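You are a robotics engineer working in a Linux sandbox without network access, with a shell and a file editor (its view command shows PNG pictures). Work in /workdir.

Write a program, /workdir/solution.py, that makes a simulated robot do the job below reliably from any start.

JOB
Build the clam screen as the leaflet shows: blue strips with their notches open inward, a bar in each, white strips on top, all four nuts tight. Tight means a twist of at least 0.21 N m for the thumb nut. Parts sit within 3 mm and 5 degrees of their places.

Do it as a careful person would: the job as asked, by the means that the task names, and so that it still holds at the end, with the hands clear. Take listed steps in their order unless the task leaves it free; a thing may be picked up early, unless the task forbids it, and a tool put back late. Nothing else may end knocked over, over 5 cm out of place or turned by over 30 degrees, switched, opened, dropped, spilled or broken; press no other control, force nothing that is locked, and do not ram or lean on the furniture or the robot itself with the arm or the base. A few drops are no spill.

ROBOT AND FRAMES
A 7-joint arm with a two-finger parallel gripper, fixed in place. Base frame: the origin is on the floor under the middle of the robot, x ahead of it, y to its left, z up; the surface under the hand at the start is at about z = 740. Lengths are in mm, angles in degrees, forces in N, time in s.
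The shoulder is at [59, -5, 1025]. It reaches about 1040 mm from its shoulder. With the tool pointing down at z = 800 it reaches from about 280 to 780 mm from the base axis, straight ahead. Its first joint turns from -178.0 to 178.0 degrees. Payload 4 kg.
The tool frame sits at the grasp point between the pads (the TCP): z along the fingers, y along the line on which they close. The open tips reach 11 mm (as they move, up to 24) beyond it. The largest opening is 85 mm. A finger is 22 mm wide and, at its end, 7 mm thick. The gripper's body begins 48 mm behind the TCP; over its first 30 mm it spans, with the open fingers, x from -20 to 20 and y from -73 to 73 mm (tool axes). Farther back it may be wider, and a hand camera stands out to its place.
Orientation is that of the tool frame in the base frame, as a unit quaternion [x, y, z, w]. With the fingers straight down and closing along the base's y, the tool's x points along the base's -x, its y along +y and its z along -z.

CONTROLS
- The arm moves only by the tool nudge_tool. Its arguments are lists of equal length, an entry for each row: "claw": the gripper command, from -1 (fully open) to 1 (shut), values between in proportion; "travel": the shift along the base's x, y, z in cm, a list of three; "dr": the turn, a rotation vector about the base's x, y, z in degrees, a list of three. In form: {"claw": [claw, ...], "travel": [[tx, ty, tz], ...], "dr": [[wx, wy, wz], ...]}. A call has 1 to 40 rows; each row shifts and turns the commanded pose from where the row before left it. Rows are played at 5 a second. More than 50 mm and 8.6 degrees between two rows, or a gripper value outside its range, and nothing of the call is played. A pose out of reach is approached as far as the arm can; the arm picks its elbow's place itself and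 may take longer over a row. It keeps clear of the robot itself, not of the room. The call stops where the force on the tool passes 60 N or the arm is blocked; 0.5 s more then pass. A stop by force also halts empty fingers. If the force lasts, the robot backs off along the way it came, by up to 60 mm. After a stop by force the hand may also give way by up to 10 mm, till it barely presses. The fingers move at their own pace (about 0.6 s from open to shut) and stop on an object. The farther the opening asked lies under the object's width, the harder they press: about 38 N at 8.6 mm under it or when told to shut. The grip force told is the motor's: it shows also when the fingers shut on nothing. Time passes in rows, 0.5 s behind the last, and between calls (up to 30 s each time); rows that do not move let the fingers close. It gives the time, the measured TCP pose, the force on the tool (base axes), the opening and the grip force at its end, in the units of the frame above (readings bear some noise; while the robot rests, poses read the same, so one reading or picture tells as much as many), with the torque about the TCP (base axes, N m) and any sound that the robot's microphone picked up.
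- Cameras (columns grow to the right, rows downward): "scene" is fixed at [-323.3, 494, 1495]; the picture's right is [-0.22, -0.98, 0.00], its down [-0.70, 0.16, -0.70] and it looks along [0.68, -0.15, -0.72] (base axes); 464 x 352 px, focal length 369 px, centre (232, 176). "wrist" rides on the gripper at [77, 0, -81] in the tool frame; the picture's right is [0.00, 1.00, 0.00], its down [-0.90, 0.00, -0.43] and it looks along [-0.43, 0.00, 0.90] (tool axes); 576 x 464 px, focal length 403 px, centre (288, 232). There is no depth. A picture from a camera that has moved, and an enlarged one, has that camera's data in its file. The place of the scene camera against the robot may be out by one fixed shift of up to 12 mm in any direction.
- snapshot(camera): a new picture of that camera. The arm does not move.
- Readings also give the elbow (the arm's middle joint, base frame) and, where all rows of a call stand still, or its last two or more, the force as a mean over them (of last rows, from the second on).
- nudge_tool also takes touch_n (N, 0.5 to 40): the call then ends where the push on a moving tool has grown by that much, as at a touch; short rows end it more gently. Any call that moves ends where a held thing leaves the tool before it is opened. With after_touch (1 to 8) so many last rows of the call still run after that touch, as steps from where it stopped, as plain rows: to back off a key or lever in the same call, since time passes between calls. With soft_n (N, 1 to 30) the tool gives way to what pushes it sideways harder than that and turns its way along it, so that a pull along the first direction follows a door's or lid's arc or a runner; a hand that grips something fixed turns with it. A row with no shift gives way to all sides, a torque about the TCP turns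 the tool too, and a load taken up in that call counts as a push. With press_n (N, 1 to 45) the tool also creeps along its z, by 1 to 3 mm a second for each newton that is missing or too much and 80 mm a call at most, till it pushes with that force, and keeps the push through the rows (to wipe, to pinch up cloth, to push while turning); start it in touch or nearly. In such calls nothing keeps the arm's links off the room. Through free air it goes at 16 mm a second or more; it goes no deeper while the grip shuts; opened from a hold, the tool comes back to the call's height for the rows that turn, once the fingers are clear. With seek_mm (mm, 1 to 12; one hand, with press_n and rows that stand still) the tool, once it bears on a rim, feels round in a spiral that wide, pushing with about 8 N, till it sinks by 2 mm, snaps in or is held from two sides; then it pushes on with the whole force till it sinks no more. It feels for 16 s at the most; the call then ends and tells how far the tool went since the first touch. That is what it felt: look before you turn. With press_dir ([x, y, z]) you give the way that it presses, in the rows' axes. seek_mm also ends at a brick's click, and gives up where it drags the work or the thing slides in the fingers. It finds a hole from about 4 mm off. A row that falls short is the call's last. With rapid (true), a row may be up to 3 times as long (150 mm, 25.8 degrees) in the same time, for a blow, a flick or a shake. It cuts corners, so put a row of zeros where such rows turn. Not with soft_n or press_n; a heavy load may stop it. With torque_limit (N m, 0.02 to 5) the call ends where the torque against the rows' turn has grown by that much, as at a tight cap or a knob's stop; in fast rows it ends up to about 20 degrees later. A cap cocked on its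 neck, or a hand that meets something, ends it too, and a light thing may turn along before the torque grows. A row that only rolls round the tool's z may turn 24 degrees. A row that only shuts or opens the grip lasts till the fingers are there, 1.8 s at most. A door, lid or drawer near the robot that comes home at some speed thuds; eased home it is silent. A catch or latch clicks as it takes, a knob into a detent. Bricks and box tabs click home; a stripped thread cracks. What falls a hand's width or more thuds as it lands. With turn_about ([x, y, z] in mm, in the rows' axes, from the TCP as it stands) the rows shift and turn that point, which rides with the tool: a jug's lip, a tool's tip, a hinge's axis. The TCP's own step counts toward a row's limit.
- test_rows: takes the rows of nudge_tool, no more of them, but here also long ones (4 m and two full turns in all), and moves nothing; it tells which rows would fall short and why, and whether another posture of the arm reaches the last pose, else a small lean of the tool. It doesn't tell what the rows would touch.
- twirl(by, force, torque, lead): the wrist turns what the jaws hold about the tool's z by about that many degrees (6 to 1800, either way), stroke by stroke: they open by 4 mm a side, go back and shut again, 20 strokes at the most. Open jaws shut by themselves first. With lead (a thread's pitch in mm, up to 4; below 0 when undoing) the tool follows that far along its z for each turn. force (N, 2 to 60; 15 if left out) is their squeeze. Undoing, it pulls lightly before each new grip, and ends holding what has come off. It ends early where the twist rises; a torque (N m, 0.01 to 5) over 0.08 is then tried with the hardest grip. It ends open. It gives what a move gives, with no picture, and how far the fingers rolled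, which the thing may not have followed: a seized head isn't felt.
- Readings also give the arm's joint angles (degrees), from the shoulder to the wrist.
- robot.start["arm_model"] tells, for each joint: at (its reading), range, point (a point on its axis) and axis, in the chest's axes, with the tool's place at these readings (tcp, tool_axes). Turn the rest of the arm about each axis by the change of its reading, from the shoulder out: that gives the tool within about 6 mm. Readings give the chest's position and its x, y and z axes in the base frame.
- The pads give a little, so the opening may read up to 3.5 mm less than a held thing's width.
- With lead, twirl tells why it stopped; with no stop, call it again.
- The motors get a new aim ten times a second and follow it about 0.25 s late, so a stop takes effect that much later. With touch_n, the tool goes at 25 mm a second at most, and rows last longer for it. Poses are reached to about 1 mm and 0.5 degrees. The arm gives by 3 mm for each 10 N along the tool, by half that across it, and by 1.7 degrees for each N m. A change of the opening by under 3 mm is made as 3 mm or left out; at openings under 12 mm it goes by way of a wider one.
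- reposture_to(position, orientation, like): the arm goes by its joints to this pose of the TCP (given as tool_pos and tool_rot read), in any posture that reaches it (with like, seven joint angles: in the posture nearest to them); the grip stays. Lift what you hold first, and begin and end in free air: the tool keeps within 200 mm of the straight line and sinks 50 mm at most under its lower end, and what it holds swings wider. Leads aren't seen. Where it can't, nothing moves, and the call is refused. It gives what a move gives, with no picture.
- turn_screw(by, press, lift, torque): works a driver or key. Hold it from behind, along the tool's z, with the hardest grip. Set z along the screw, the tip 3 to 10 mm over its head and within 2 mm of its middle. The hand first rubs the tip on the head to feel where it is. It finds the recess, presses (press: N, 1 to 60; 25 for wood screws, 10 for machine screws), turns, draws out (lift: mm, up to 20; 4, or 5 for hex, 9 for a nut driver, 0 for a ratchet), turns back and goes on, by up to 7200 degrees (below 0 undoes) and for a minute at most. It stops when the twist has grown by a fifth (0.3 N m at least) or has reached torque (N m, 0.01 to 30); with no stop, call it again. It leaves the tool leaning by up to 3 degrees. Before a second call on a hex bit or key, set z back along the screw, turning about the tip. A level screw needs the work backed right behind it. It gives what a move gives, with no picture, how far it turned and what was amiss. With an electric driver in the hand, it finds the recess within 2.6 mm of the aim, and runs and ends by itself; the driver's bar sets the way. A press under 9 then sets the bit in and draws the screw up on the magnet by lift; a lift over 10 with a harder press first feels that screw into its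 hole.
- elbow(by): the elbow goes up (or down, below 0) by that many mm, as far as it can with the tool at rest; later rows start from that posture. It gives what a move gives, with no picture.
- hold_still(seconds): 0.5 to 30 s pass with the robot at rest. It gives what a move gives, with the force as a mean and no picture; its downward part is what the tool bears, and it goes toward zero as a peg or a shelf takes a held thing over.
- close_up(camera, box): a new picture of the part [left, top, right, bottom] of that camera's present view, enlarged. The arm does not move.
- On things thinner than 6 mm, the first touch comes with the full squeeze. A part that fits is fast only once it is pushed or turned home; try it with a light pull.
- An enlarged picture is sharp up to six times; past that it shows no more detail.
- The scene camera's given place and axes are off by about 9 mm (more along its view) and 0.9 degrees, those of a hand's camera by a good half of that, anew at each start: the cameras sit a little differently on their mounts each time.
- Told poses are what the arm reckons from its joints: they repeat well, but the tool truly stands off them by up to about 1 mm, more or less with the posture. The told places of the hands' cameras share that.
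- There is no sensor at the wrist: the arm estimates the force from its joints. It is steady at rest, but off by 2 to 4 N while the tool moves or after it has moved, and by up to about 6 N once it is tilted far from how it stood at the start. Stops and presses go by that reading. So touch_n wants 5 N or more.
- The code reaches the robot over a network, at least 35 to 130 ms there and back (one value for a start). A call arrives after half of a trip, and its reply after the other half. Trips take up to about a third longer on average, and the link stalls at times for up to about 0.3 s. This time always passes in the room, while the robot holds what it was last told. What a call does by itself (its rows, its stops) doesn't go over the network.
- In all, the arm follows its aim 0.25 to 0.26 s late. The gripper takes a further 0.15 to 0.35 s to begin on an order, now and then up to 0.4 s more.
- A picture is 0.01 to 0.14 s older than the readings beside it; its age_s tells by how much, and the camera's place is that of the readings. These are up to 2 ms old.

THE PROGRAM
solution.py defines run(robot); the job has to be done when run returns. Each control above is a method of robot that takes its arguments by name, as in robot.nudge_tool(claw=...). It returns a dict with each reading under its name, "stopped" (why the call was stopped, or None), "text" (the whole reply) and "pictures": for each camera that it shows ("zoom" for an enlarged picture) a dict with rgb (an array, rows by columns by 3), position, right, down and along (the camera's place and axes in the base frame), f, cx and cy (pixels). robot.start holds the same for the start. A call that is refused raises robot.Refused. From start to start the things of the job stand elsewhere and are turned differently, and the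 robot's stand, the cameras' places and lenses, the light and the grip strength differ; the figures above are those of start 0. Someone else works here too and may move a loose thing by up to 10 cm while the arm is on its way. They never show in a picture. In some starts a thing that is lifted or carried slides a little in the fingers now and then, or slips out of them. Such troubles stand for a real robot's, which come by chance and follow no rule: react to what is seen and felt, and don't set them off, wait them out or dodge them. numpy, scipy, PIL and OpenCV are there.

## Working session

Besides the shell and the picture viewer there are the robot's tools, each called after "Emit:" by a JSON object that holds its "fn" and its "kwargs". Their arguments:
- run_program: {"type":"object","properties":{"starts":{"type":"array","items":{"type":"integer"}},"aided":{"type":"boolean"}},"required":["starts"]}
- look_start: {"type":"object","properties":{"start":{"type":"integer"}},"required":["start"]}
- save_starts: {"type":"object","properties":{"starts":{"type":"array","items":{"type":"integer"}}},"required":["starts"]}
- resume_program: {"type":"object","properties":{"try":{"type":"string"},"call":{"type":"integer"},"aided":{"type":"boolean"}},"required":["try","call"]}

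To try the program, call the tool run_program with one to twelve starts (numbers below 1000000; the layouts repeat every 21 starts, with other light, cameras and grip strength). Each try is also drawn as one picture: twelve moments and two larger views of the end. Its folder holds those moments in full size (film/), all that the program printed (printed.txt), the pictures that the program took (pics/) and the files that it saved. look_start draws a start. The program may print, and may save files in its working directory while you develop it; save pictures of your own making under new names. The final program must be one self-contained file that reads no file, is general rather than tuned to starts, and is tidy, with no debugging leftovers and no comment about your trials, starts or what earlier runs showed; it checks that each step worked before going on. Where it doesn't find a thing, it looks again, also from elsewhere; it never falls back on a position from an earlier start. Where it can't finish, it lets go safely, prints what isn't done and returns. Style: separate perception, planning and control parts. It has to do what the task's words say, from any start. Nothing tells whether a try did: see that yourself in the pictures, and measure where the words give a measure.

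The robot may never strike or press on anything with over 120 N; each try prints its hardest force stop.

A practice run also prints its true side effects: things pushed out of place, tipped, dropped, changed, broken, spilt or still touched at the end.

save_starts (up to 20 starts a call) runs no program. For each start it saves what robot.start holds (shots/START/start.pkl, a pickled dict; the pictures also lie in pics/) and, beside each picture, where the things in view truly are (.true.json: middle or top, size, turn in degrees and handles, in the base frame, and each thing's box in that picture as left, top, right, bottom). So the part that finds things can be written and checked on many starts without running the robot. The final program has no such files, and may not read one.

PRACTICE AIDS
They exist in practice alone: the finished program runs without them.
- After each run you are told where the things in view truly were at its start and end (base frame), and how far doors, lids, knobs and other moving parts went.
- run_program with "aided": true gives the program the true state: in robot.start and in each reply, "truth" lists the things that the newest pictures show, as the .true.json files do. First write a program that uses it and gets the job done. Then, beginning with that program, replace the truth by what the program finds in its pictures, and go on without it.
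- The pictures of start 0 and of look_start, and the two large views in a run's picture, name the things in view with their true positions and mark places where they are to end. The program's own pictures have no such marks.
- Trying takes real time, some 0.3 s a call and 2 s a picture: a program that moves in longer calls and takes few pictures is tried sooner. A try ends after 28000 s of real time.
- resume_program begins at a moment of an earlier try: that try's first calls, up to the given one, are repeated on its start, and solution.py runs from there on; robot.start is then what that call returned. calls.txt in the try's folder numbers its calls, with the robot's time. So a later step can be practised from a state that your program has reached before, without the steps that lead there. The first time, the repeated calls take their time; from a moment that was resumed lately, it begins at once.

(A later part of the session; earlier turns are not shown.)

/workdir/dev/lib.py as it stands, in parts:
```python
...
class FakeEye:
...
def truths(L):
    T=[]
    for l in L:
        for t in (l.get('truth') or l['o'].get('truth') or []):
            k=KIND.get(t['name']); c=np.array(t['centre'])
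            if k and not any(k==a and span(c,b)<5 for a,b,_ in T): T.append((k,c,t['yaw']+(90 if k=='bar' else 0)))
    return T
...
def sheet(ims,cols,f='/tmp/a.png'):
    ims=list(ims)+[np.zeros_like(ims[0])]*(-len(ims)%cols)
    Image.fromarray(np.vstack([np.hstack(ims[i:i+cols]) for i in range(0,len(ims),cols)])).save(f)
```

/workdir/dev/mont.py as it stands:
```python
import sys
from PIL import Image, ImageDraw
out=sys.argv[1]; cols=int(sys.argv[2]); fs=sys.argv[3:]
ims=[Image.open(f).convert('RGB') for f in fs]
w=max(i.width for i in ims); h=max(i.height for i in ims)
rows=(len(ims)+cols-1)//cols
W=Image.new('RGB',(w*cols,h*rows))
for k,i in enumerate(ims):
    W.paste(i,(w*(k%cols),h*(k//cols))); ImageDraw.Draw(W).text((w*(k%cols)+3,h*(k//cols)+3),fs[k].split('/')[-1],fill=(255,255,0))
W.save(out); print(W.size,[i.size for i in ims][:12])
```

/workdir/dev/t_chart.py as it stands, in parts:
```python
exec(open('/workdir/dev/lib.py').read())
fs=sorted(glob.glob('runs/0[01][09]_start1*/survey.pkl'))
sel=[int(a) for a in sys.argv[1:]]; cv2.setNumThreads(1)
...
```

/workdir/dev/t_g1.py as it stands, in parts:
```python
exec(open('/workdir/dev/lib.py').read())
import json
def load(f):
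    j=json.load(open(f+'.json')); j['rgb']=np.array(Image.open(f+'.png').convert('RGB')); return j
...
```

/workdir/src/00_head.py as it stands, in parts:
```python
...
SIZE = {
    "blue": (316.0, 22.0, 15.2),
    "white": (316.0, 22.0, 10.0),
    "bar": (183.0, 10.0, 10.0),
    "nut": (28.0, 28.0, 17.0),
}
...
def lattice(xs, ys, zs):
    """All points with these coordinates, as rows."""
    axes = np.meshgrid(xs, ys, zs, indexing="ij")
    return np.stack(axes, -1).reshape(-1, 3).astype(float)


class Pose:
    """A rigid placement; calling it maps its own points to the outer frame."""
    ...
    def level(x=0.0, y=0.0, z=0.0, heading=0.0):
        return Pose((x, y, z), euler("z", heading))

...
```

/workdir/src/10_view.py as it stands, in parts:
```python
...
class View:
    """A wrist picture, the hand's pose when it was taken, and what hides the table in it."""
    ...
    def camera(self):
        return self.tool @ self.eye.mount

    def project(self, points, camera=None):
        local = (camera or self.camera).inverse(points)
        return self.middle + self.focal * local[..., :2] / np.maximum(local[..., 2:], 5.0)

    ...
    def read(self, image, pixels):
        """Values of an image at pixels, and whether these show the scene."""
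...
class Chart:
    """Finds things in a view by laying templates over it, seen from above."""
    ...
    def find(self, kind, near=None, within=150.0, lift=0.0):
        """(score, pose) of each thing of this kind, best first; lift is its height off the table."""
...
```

```bash
cd /workdir && ls runs/010_start123 && cat runs/010_start123/printed.txt | tail -5; cat > dev/mk_layouts.py <<'EOF'
exec(open('/workdir/dev/lib.py').read())
out={}
for d in sorted(glob.glob('runs/009_start*')+glob.glob('runs/010_start*')):
    n=int(d.split('start')[1])
    try: L=pickle.load(open(d+'/survey.pkl','rb'))
    except Exception: continue
    T=truths(L); best=(0,None)
    for l in L[1:5]:
        v=View(l['pic'],FakeEye(),None,85)
        for s,p in Chart(v).find('leaflet'):
            if s>best[0]: best=(s,p)
    out[n%21]=dict(things=[(k,c.tolist(),y) for k,c,y in T],leaflet=(best[1].p.tolist(),best[1].heading))
    print(n%21,round(best[0],2),{k:sum(t[0]==k for t in T) for k in ('frame','blue','white','bar','nut')})
pickle.dump(out,open('dev/layouts.pkl','wb'))
import matplotlib; matplotlib.use('Agg'); import matplotlib.pyplot as plt
EOF
sed -i '$d' dev/mk_layouts.py; python3 dev/mk_layouts.py
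cat > dev/plot_layouts.py <<'EOF'
exec(open('/workdir/dev/lib.py').read())
LAY=pickle.load(open('dev/layouts.pkl','rb')); ims=[]
def px(P): P=np.atleast_2d(P); return (np.c_[(1000-P[:,1]),(1100-P[:,0])]*0.24).round().astype(np.int32)
for n,l in sorted(LAY.items()):
    im=np.full((330,390,3),255,np.uint8)
    for r in (280,710): cv2.circle(im,tuple(px([60,0])[0].tolist()),int(r*.24),(200,200,200))
    for k,c,y in l['things']:
        a,b=(332,200) if k=='frame' else SIZE[k][:2]
        cv2.polylines(im,[px(Pose.level(*c,y)([(-a/2,-b/2,0),(a/2,-b/2,0),(a/2,b/2,0),(-a/2,b/2,0)]))],True,{'blue':(0,0,255),'white':(200,150,0),'frame':(255,0,0)}.get(k,(0,0,0)))
    cv2.polylines(im,[px(Pose.level(*l['leaflet'][0],l['leaflet'][1])([(0,-212,0),(0,212,0),(157,212,0),(157,-212,0)]))],True,(0,160,0))
    cv2.putText(im,str(n),(5,20),0,.7,(0,0,0)); ims.append(im)
sheet(ims,5)
EOF
python3 dev/plot_layouts.py
```

```text
film
film.png
pics
printed.txt
solution.py
           ~~~~~~~~~~~~^^
Refused: row 1 steps farther than a row can; nothing moved
0 0.98 {'frame': 1, 'blue': 2, 'white': 2, 'bar': 8, 'nut': 4}
1 0.99 {'frame': 1, 'blue': 2, 'white': 2, 'bar': 8, 'nut': 4}
2 0.99 {'frame': 1, 'blue': 2, 'white': 2, 'bar': 8, 'nut': 3}
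3 0.96 {'frame': 1, 'blue': 2, 'white': 2, 'bar': 8, 'nut': 3}
4 0.99 {'frame': 1, 'blue': 2, 'white': 2, 'bar': 8, 'nut': 3}
5 0.99 {'frame': 1, 'blue': 2, 'white': 2, 'bar': 8, 'nut': 3}
6 0.99 {'frame': 1, 'blue': 2, 'white': 2, 'bar': 8, 'nut': 3}
7 0.71 {'frame': 1, 'blue': 2, 'white': 2, 'bar': 8, 'nut': 4}
8 0.99 {'frame': 1, 'blue': 2, 'white': 2, 'bar': 8, 'nut': 3}
9 0.98 {'frame': 1, 'blue': 2, 'white': 2, 'bar': 8, 'nut': 3}
10 0.99 {'frame': 1, 'blue': 2, 'white': 2, 'bar': 8, 'nut': 4}
11 0.99 {'frame': 1, 'blue': 2, 'white': 2, 'bar': 8, 'nut': 3}
12 0.99 {'frame': 1, 'blue': 2, 'white': 2, 'bar': 8, 'nut': 3}
13 0.71 {'frame': 1, 'blue': 2, 'white': 2, 'bar': 8, 'nut': 3}
14 0.99 {'frame': 1, 'blue': 2, 'white': 2, 'bar': 8, 'nut': 4}
15 1.0 {'frame': 1, 'blue': 2, 'white': 2, 'bar': 8, 'nut': 4}
16 0.99 {'frame': 1, 'blue': 2, 'white': 2, 'bar': 8, 'nut': 3}
17 0.99 {'frame': 1, 'blue': 2, 'white': 2, 'bar': 8, 'nut': 3}
19 0.9 {'frame': 1, 'blue': 2, 'white': 2, 'bar': 8, 'nut': 3}
```

View /tmp/a.png

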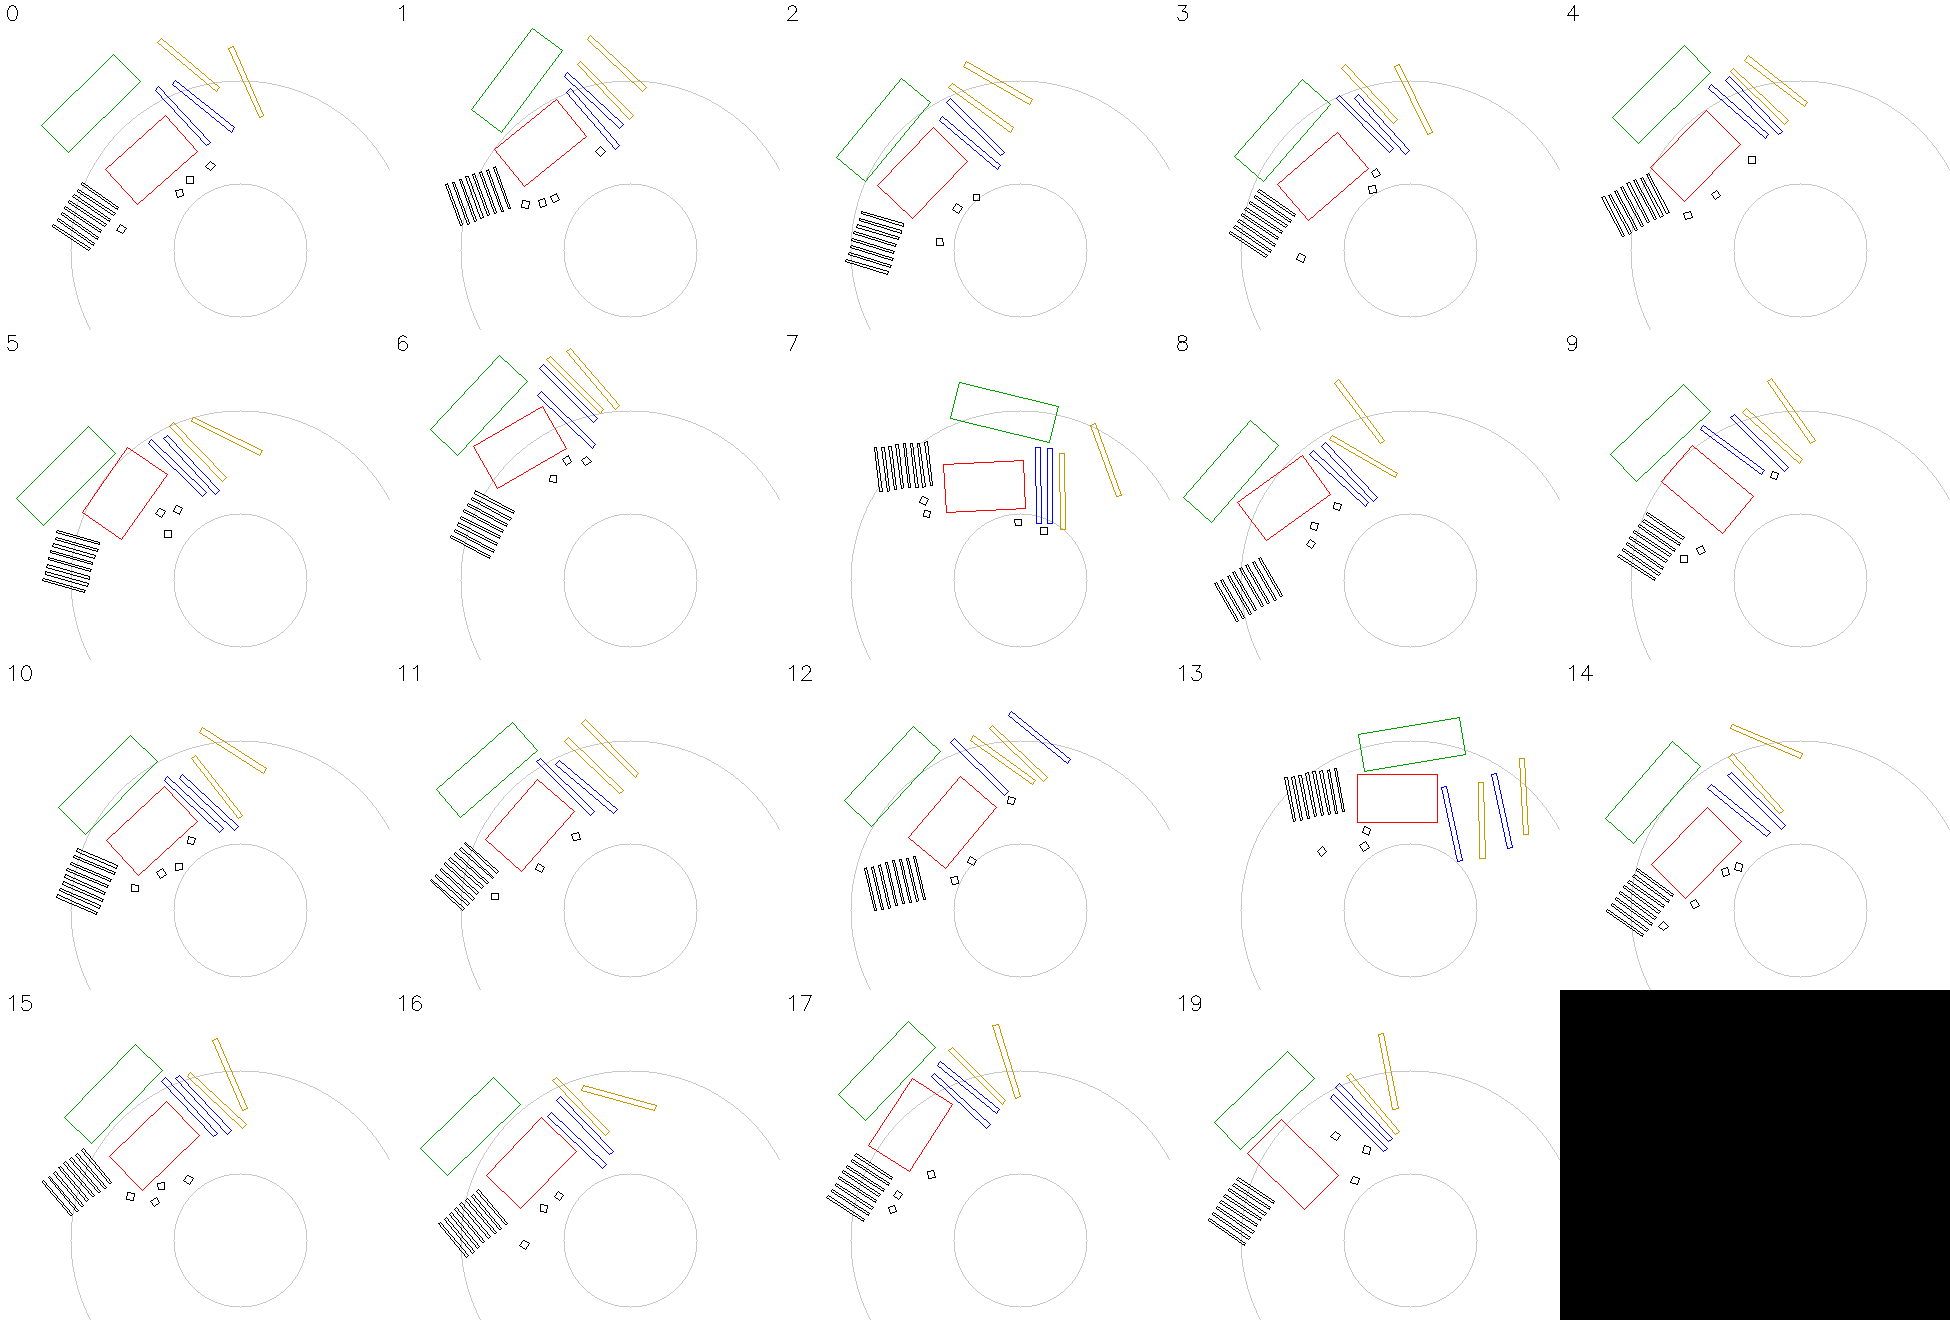

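```bash
cd /workdir && cat > /tmp/d2.py <<'EOF'
exec(open('/workdir/dev/lib.py').read())
ims=[]
for d in ('009_start111','009_start113','010_start122','009_start112'):
    L=pickle.load(open(f'runs/{d}/survey.pkl','rb'))
    P=lattice(np.arange(1100,-300,-2.5),np.arange(1000,-600,-2.5),740).reshape(560,640,3)
    out=np.zeros((560,640,3),np.uint8); best=np.full((560,640),1e9)
    for l in L[1:]:
        v=View(l['pic'],FakeEye(),None,85); c,s=v.read(v.rgb,v.project(P)); dist=np.linalg.norm(P-v.camera.p,axis=2)
        m=s&(dist<best); out[m]=c[m]; best[m]=dist[m]
    for r in (280,710): cv2.circle(out,(400,416),int(r/2.5),(255,255,0))
    ims.append(out)
sheet(ims,2)
EOF
python3 /tmp/d2.py
```

```text
(no output)
```

View /tmp/a.png

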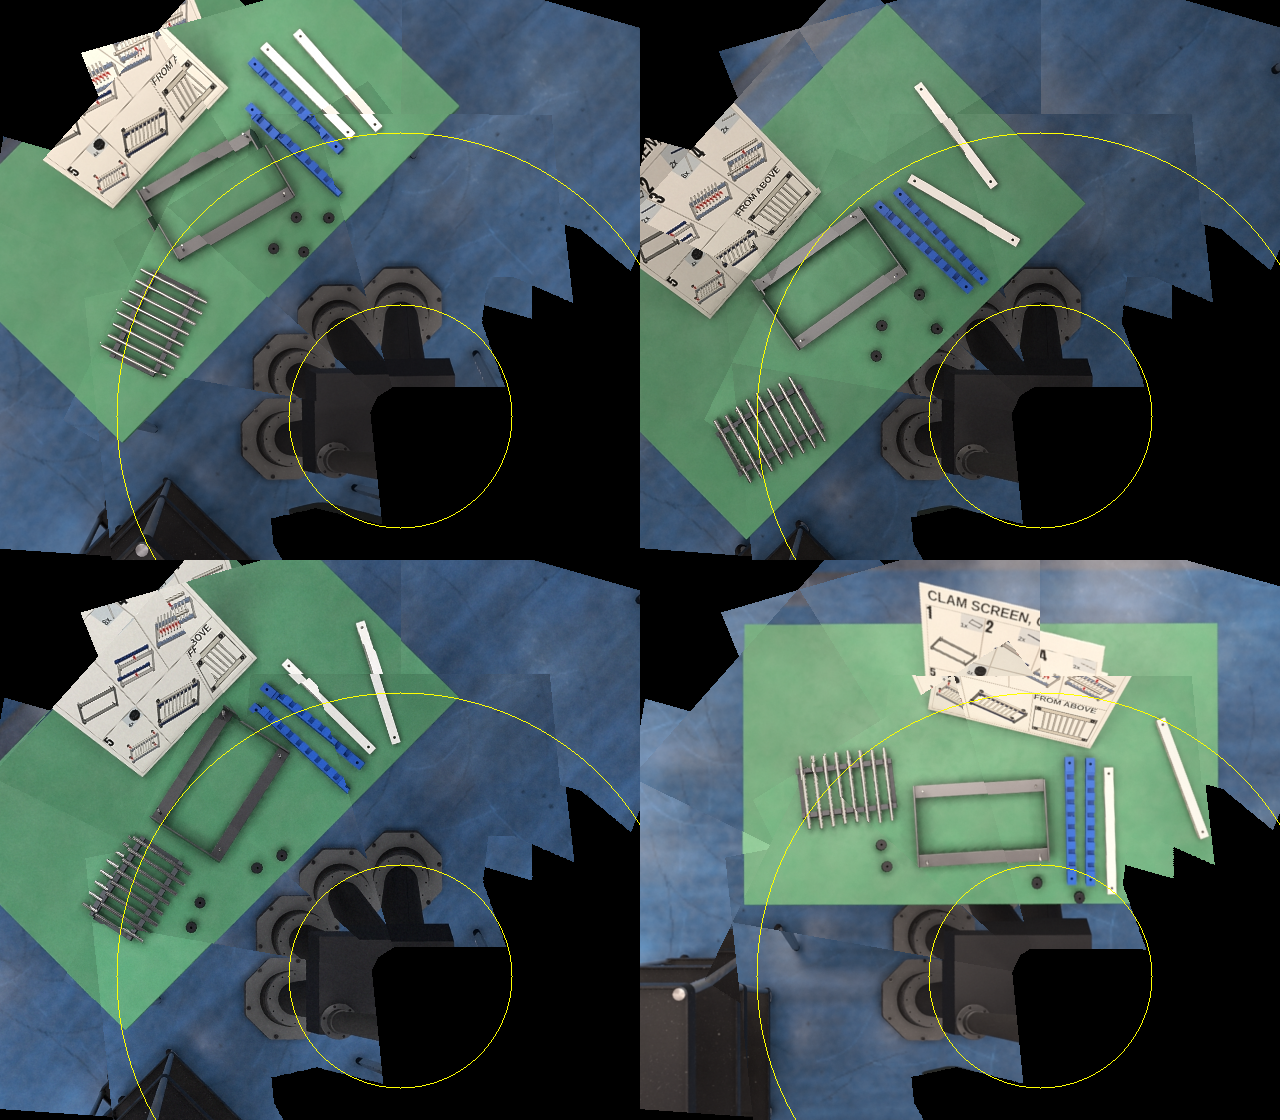

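```bash
cd /workdir && python3 dev/mont.py /tmp/a.png 3 shots/7/pics/*scene.png shots/0/pics/*scene.png runs/009_start112/pics/005_wrist.png runs/009_start112/pics/006_wrist.png runs/009_start112/pics/007_wrist.png runs/009_start112/pics/008_wrist.png; ls runs/009_start112/film
```

```text
00_0s.png
01_0s.png
02_7s.png
03_7s.png
04_12s.png
05_12s.png
06_17s.png
07_17s.png
08_22s.png
09_22s.png
10_27s.png
11_27s.pngTraceback (most recent call last):
  File "/workdir/dev/mont.py", line 4, in <module>
    ims=[Image.open(f).convert('RGB') for f in fs]
         ~~~~~~~~~~^^^
    fp = builtins.open(filename, "rb")
FileNotFoundError: [Errno 2] No such file or directory: 'runs/009_start112/pics/006_wrist.png'
```

View /tmp/a.png

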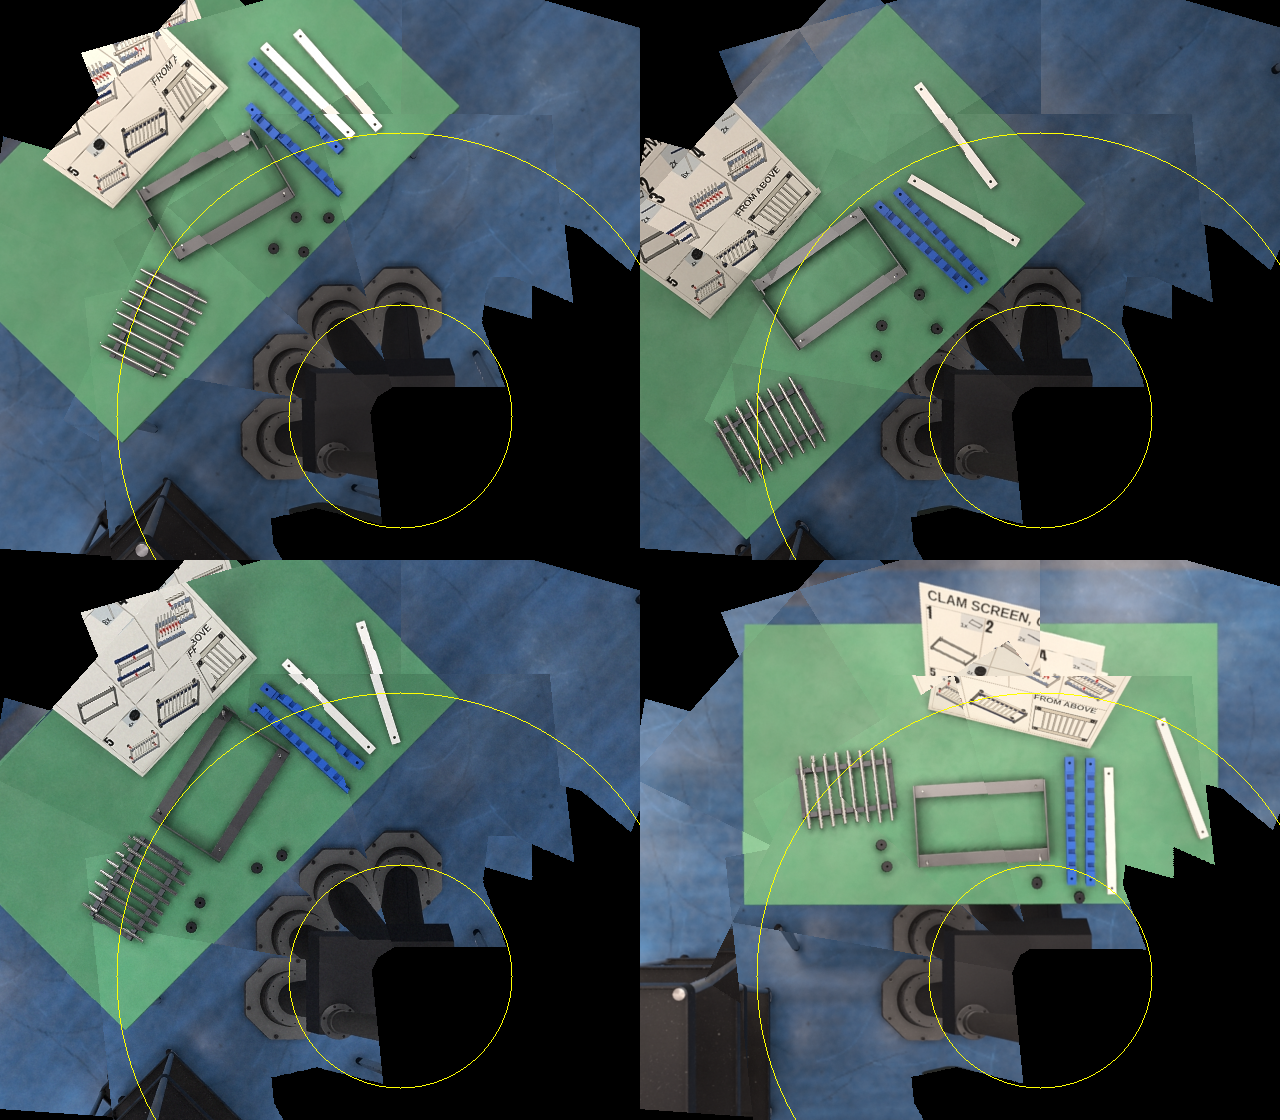

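```bash
cd /workdir && cat > /tmp/d3.py <<'EOF'
exec(open('/workdir/dev/lib.py').read())
L=pickle.load(open('runs/009_start112/survey.pkl','rb'))
ims=[]
for l in L[5:9]:
    v=View(l['pic'],FakeEye(),None,85); im=v.rgb.astype(np.uint8).copy()
    for z,c in ((880,(255,0,0)),(740,(255,255,0))):
        cv2.polylines(im,[v.project([(150,130,z),(150,-130,z),(-100,-130,z),(-100,130,z)]).astype(np.int32)],True,c)
    ims.append(im)
ims.append(np.array(Image.open('runs/009_start112/film/08_22s.png').convert('RGB').resize((576,464))))
ims.append(np.array(Image.open(glob.glob('shots/7/pics/*scene.png')[0]).convert('RGB').resize((576,464))))
sheet(ims,3,'/tmp/b.png')
EOF
python3 /tmp/d3.py
```

```text
(no output)
```

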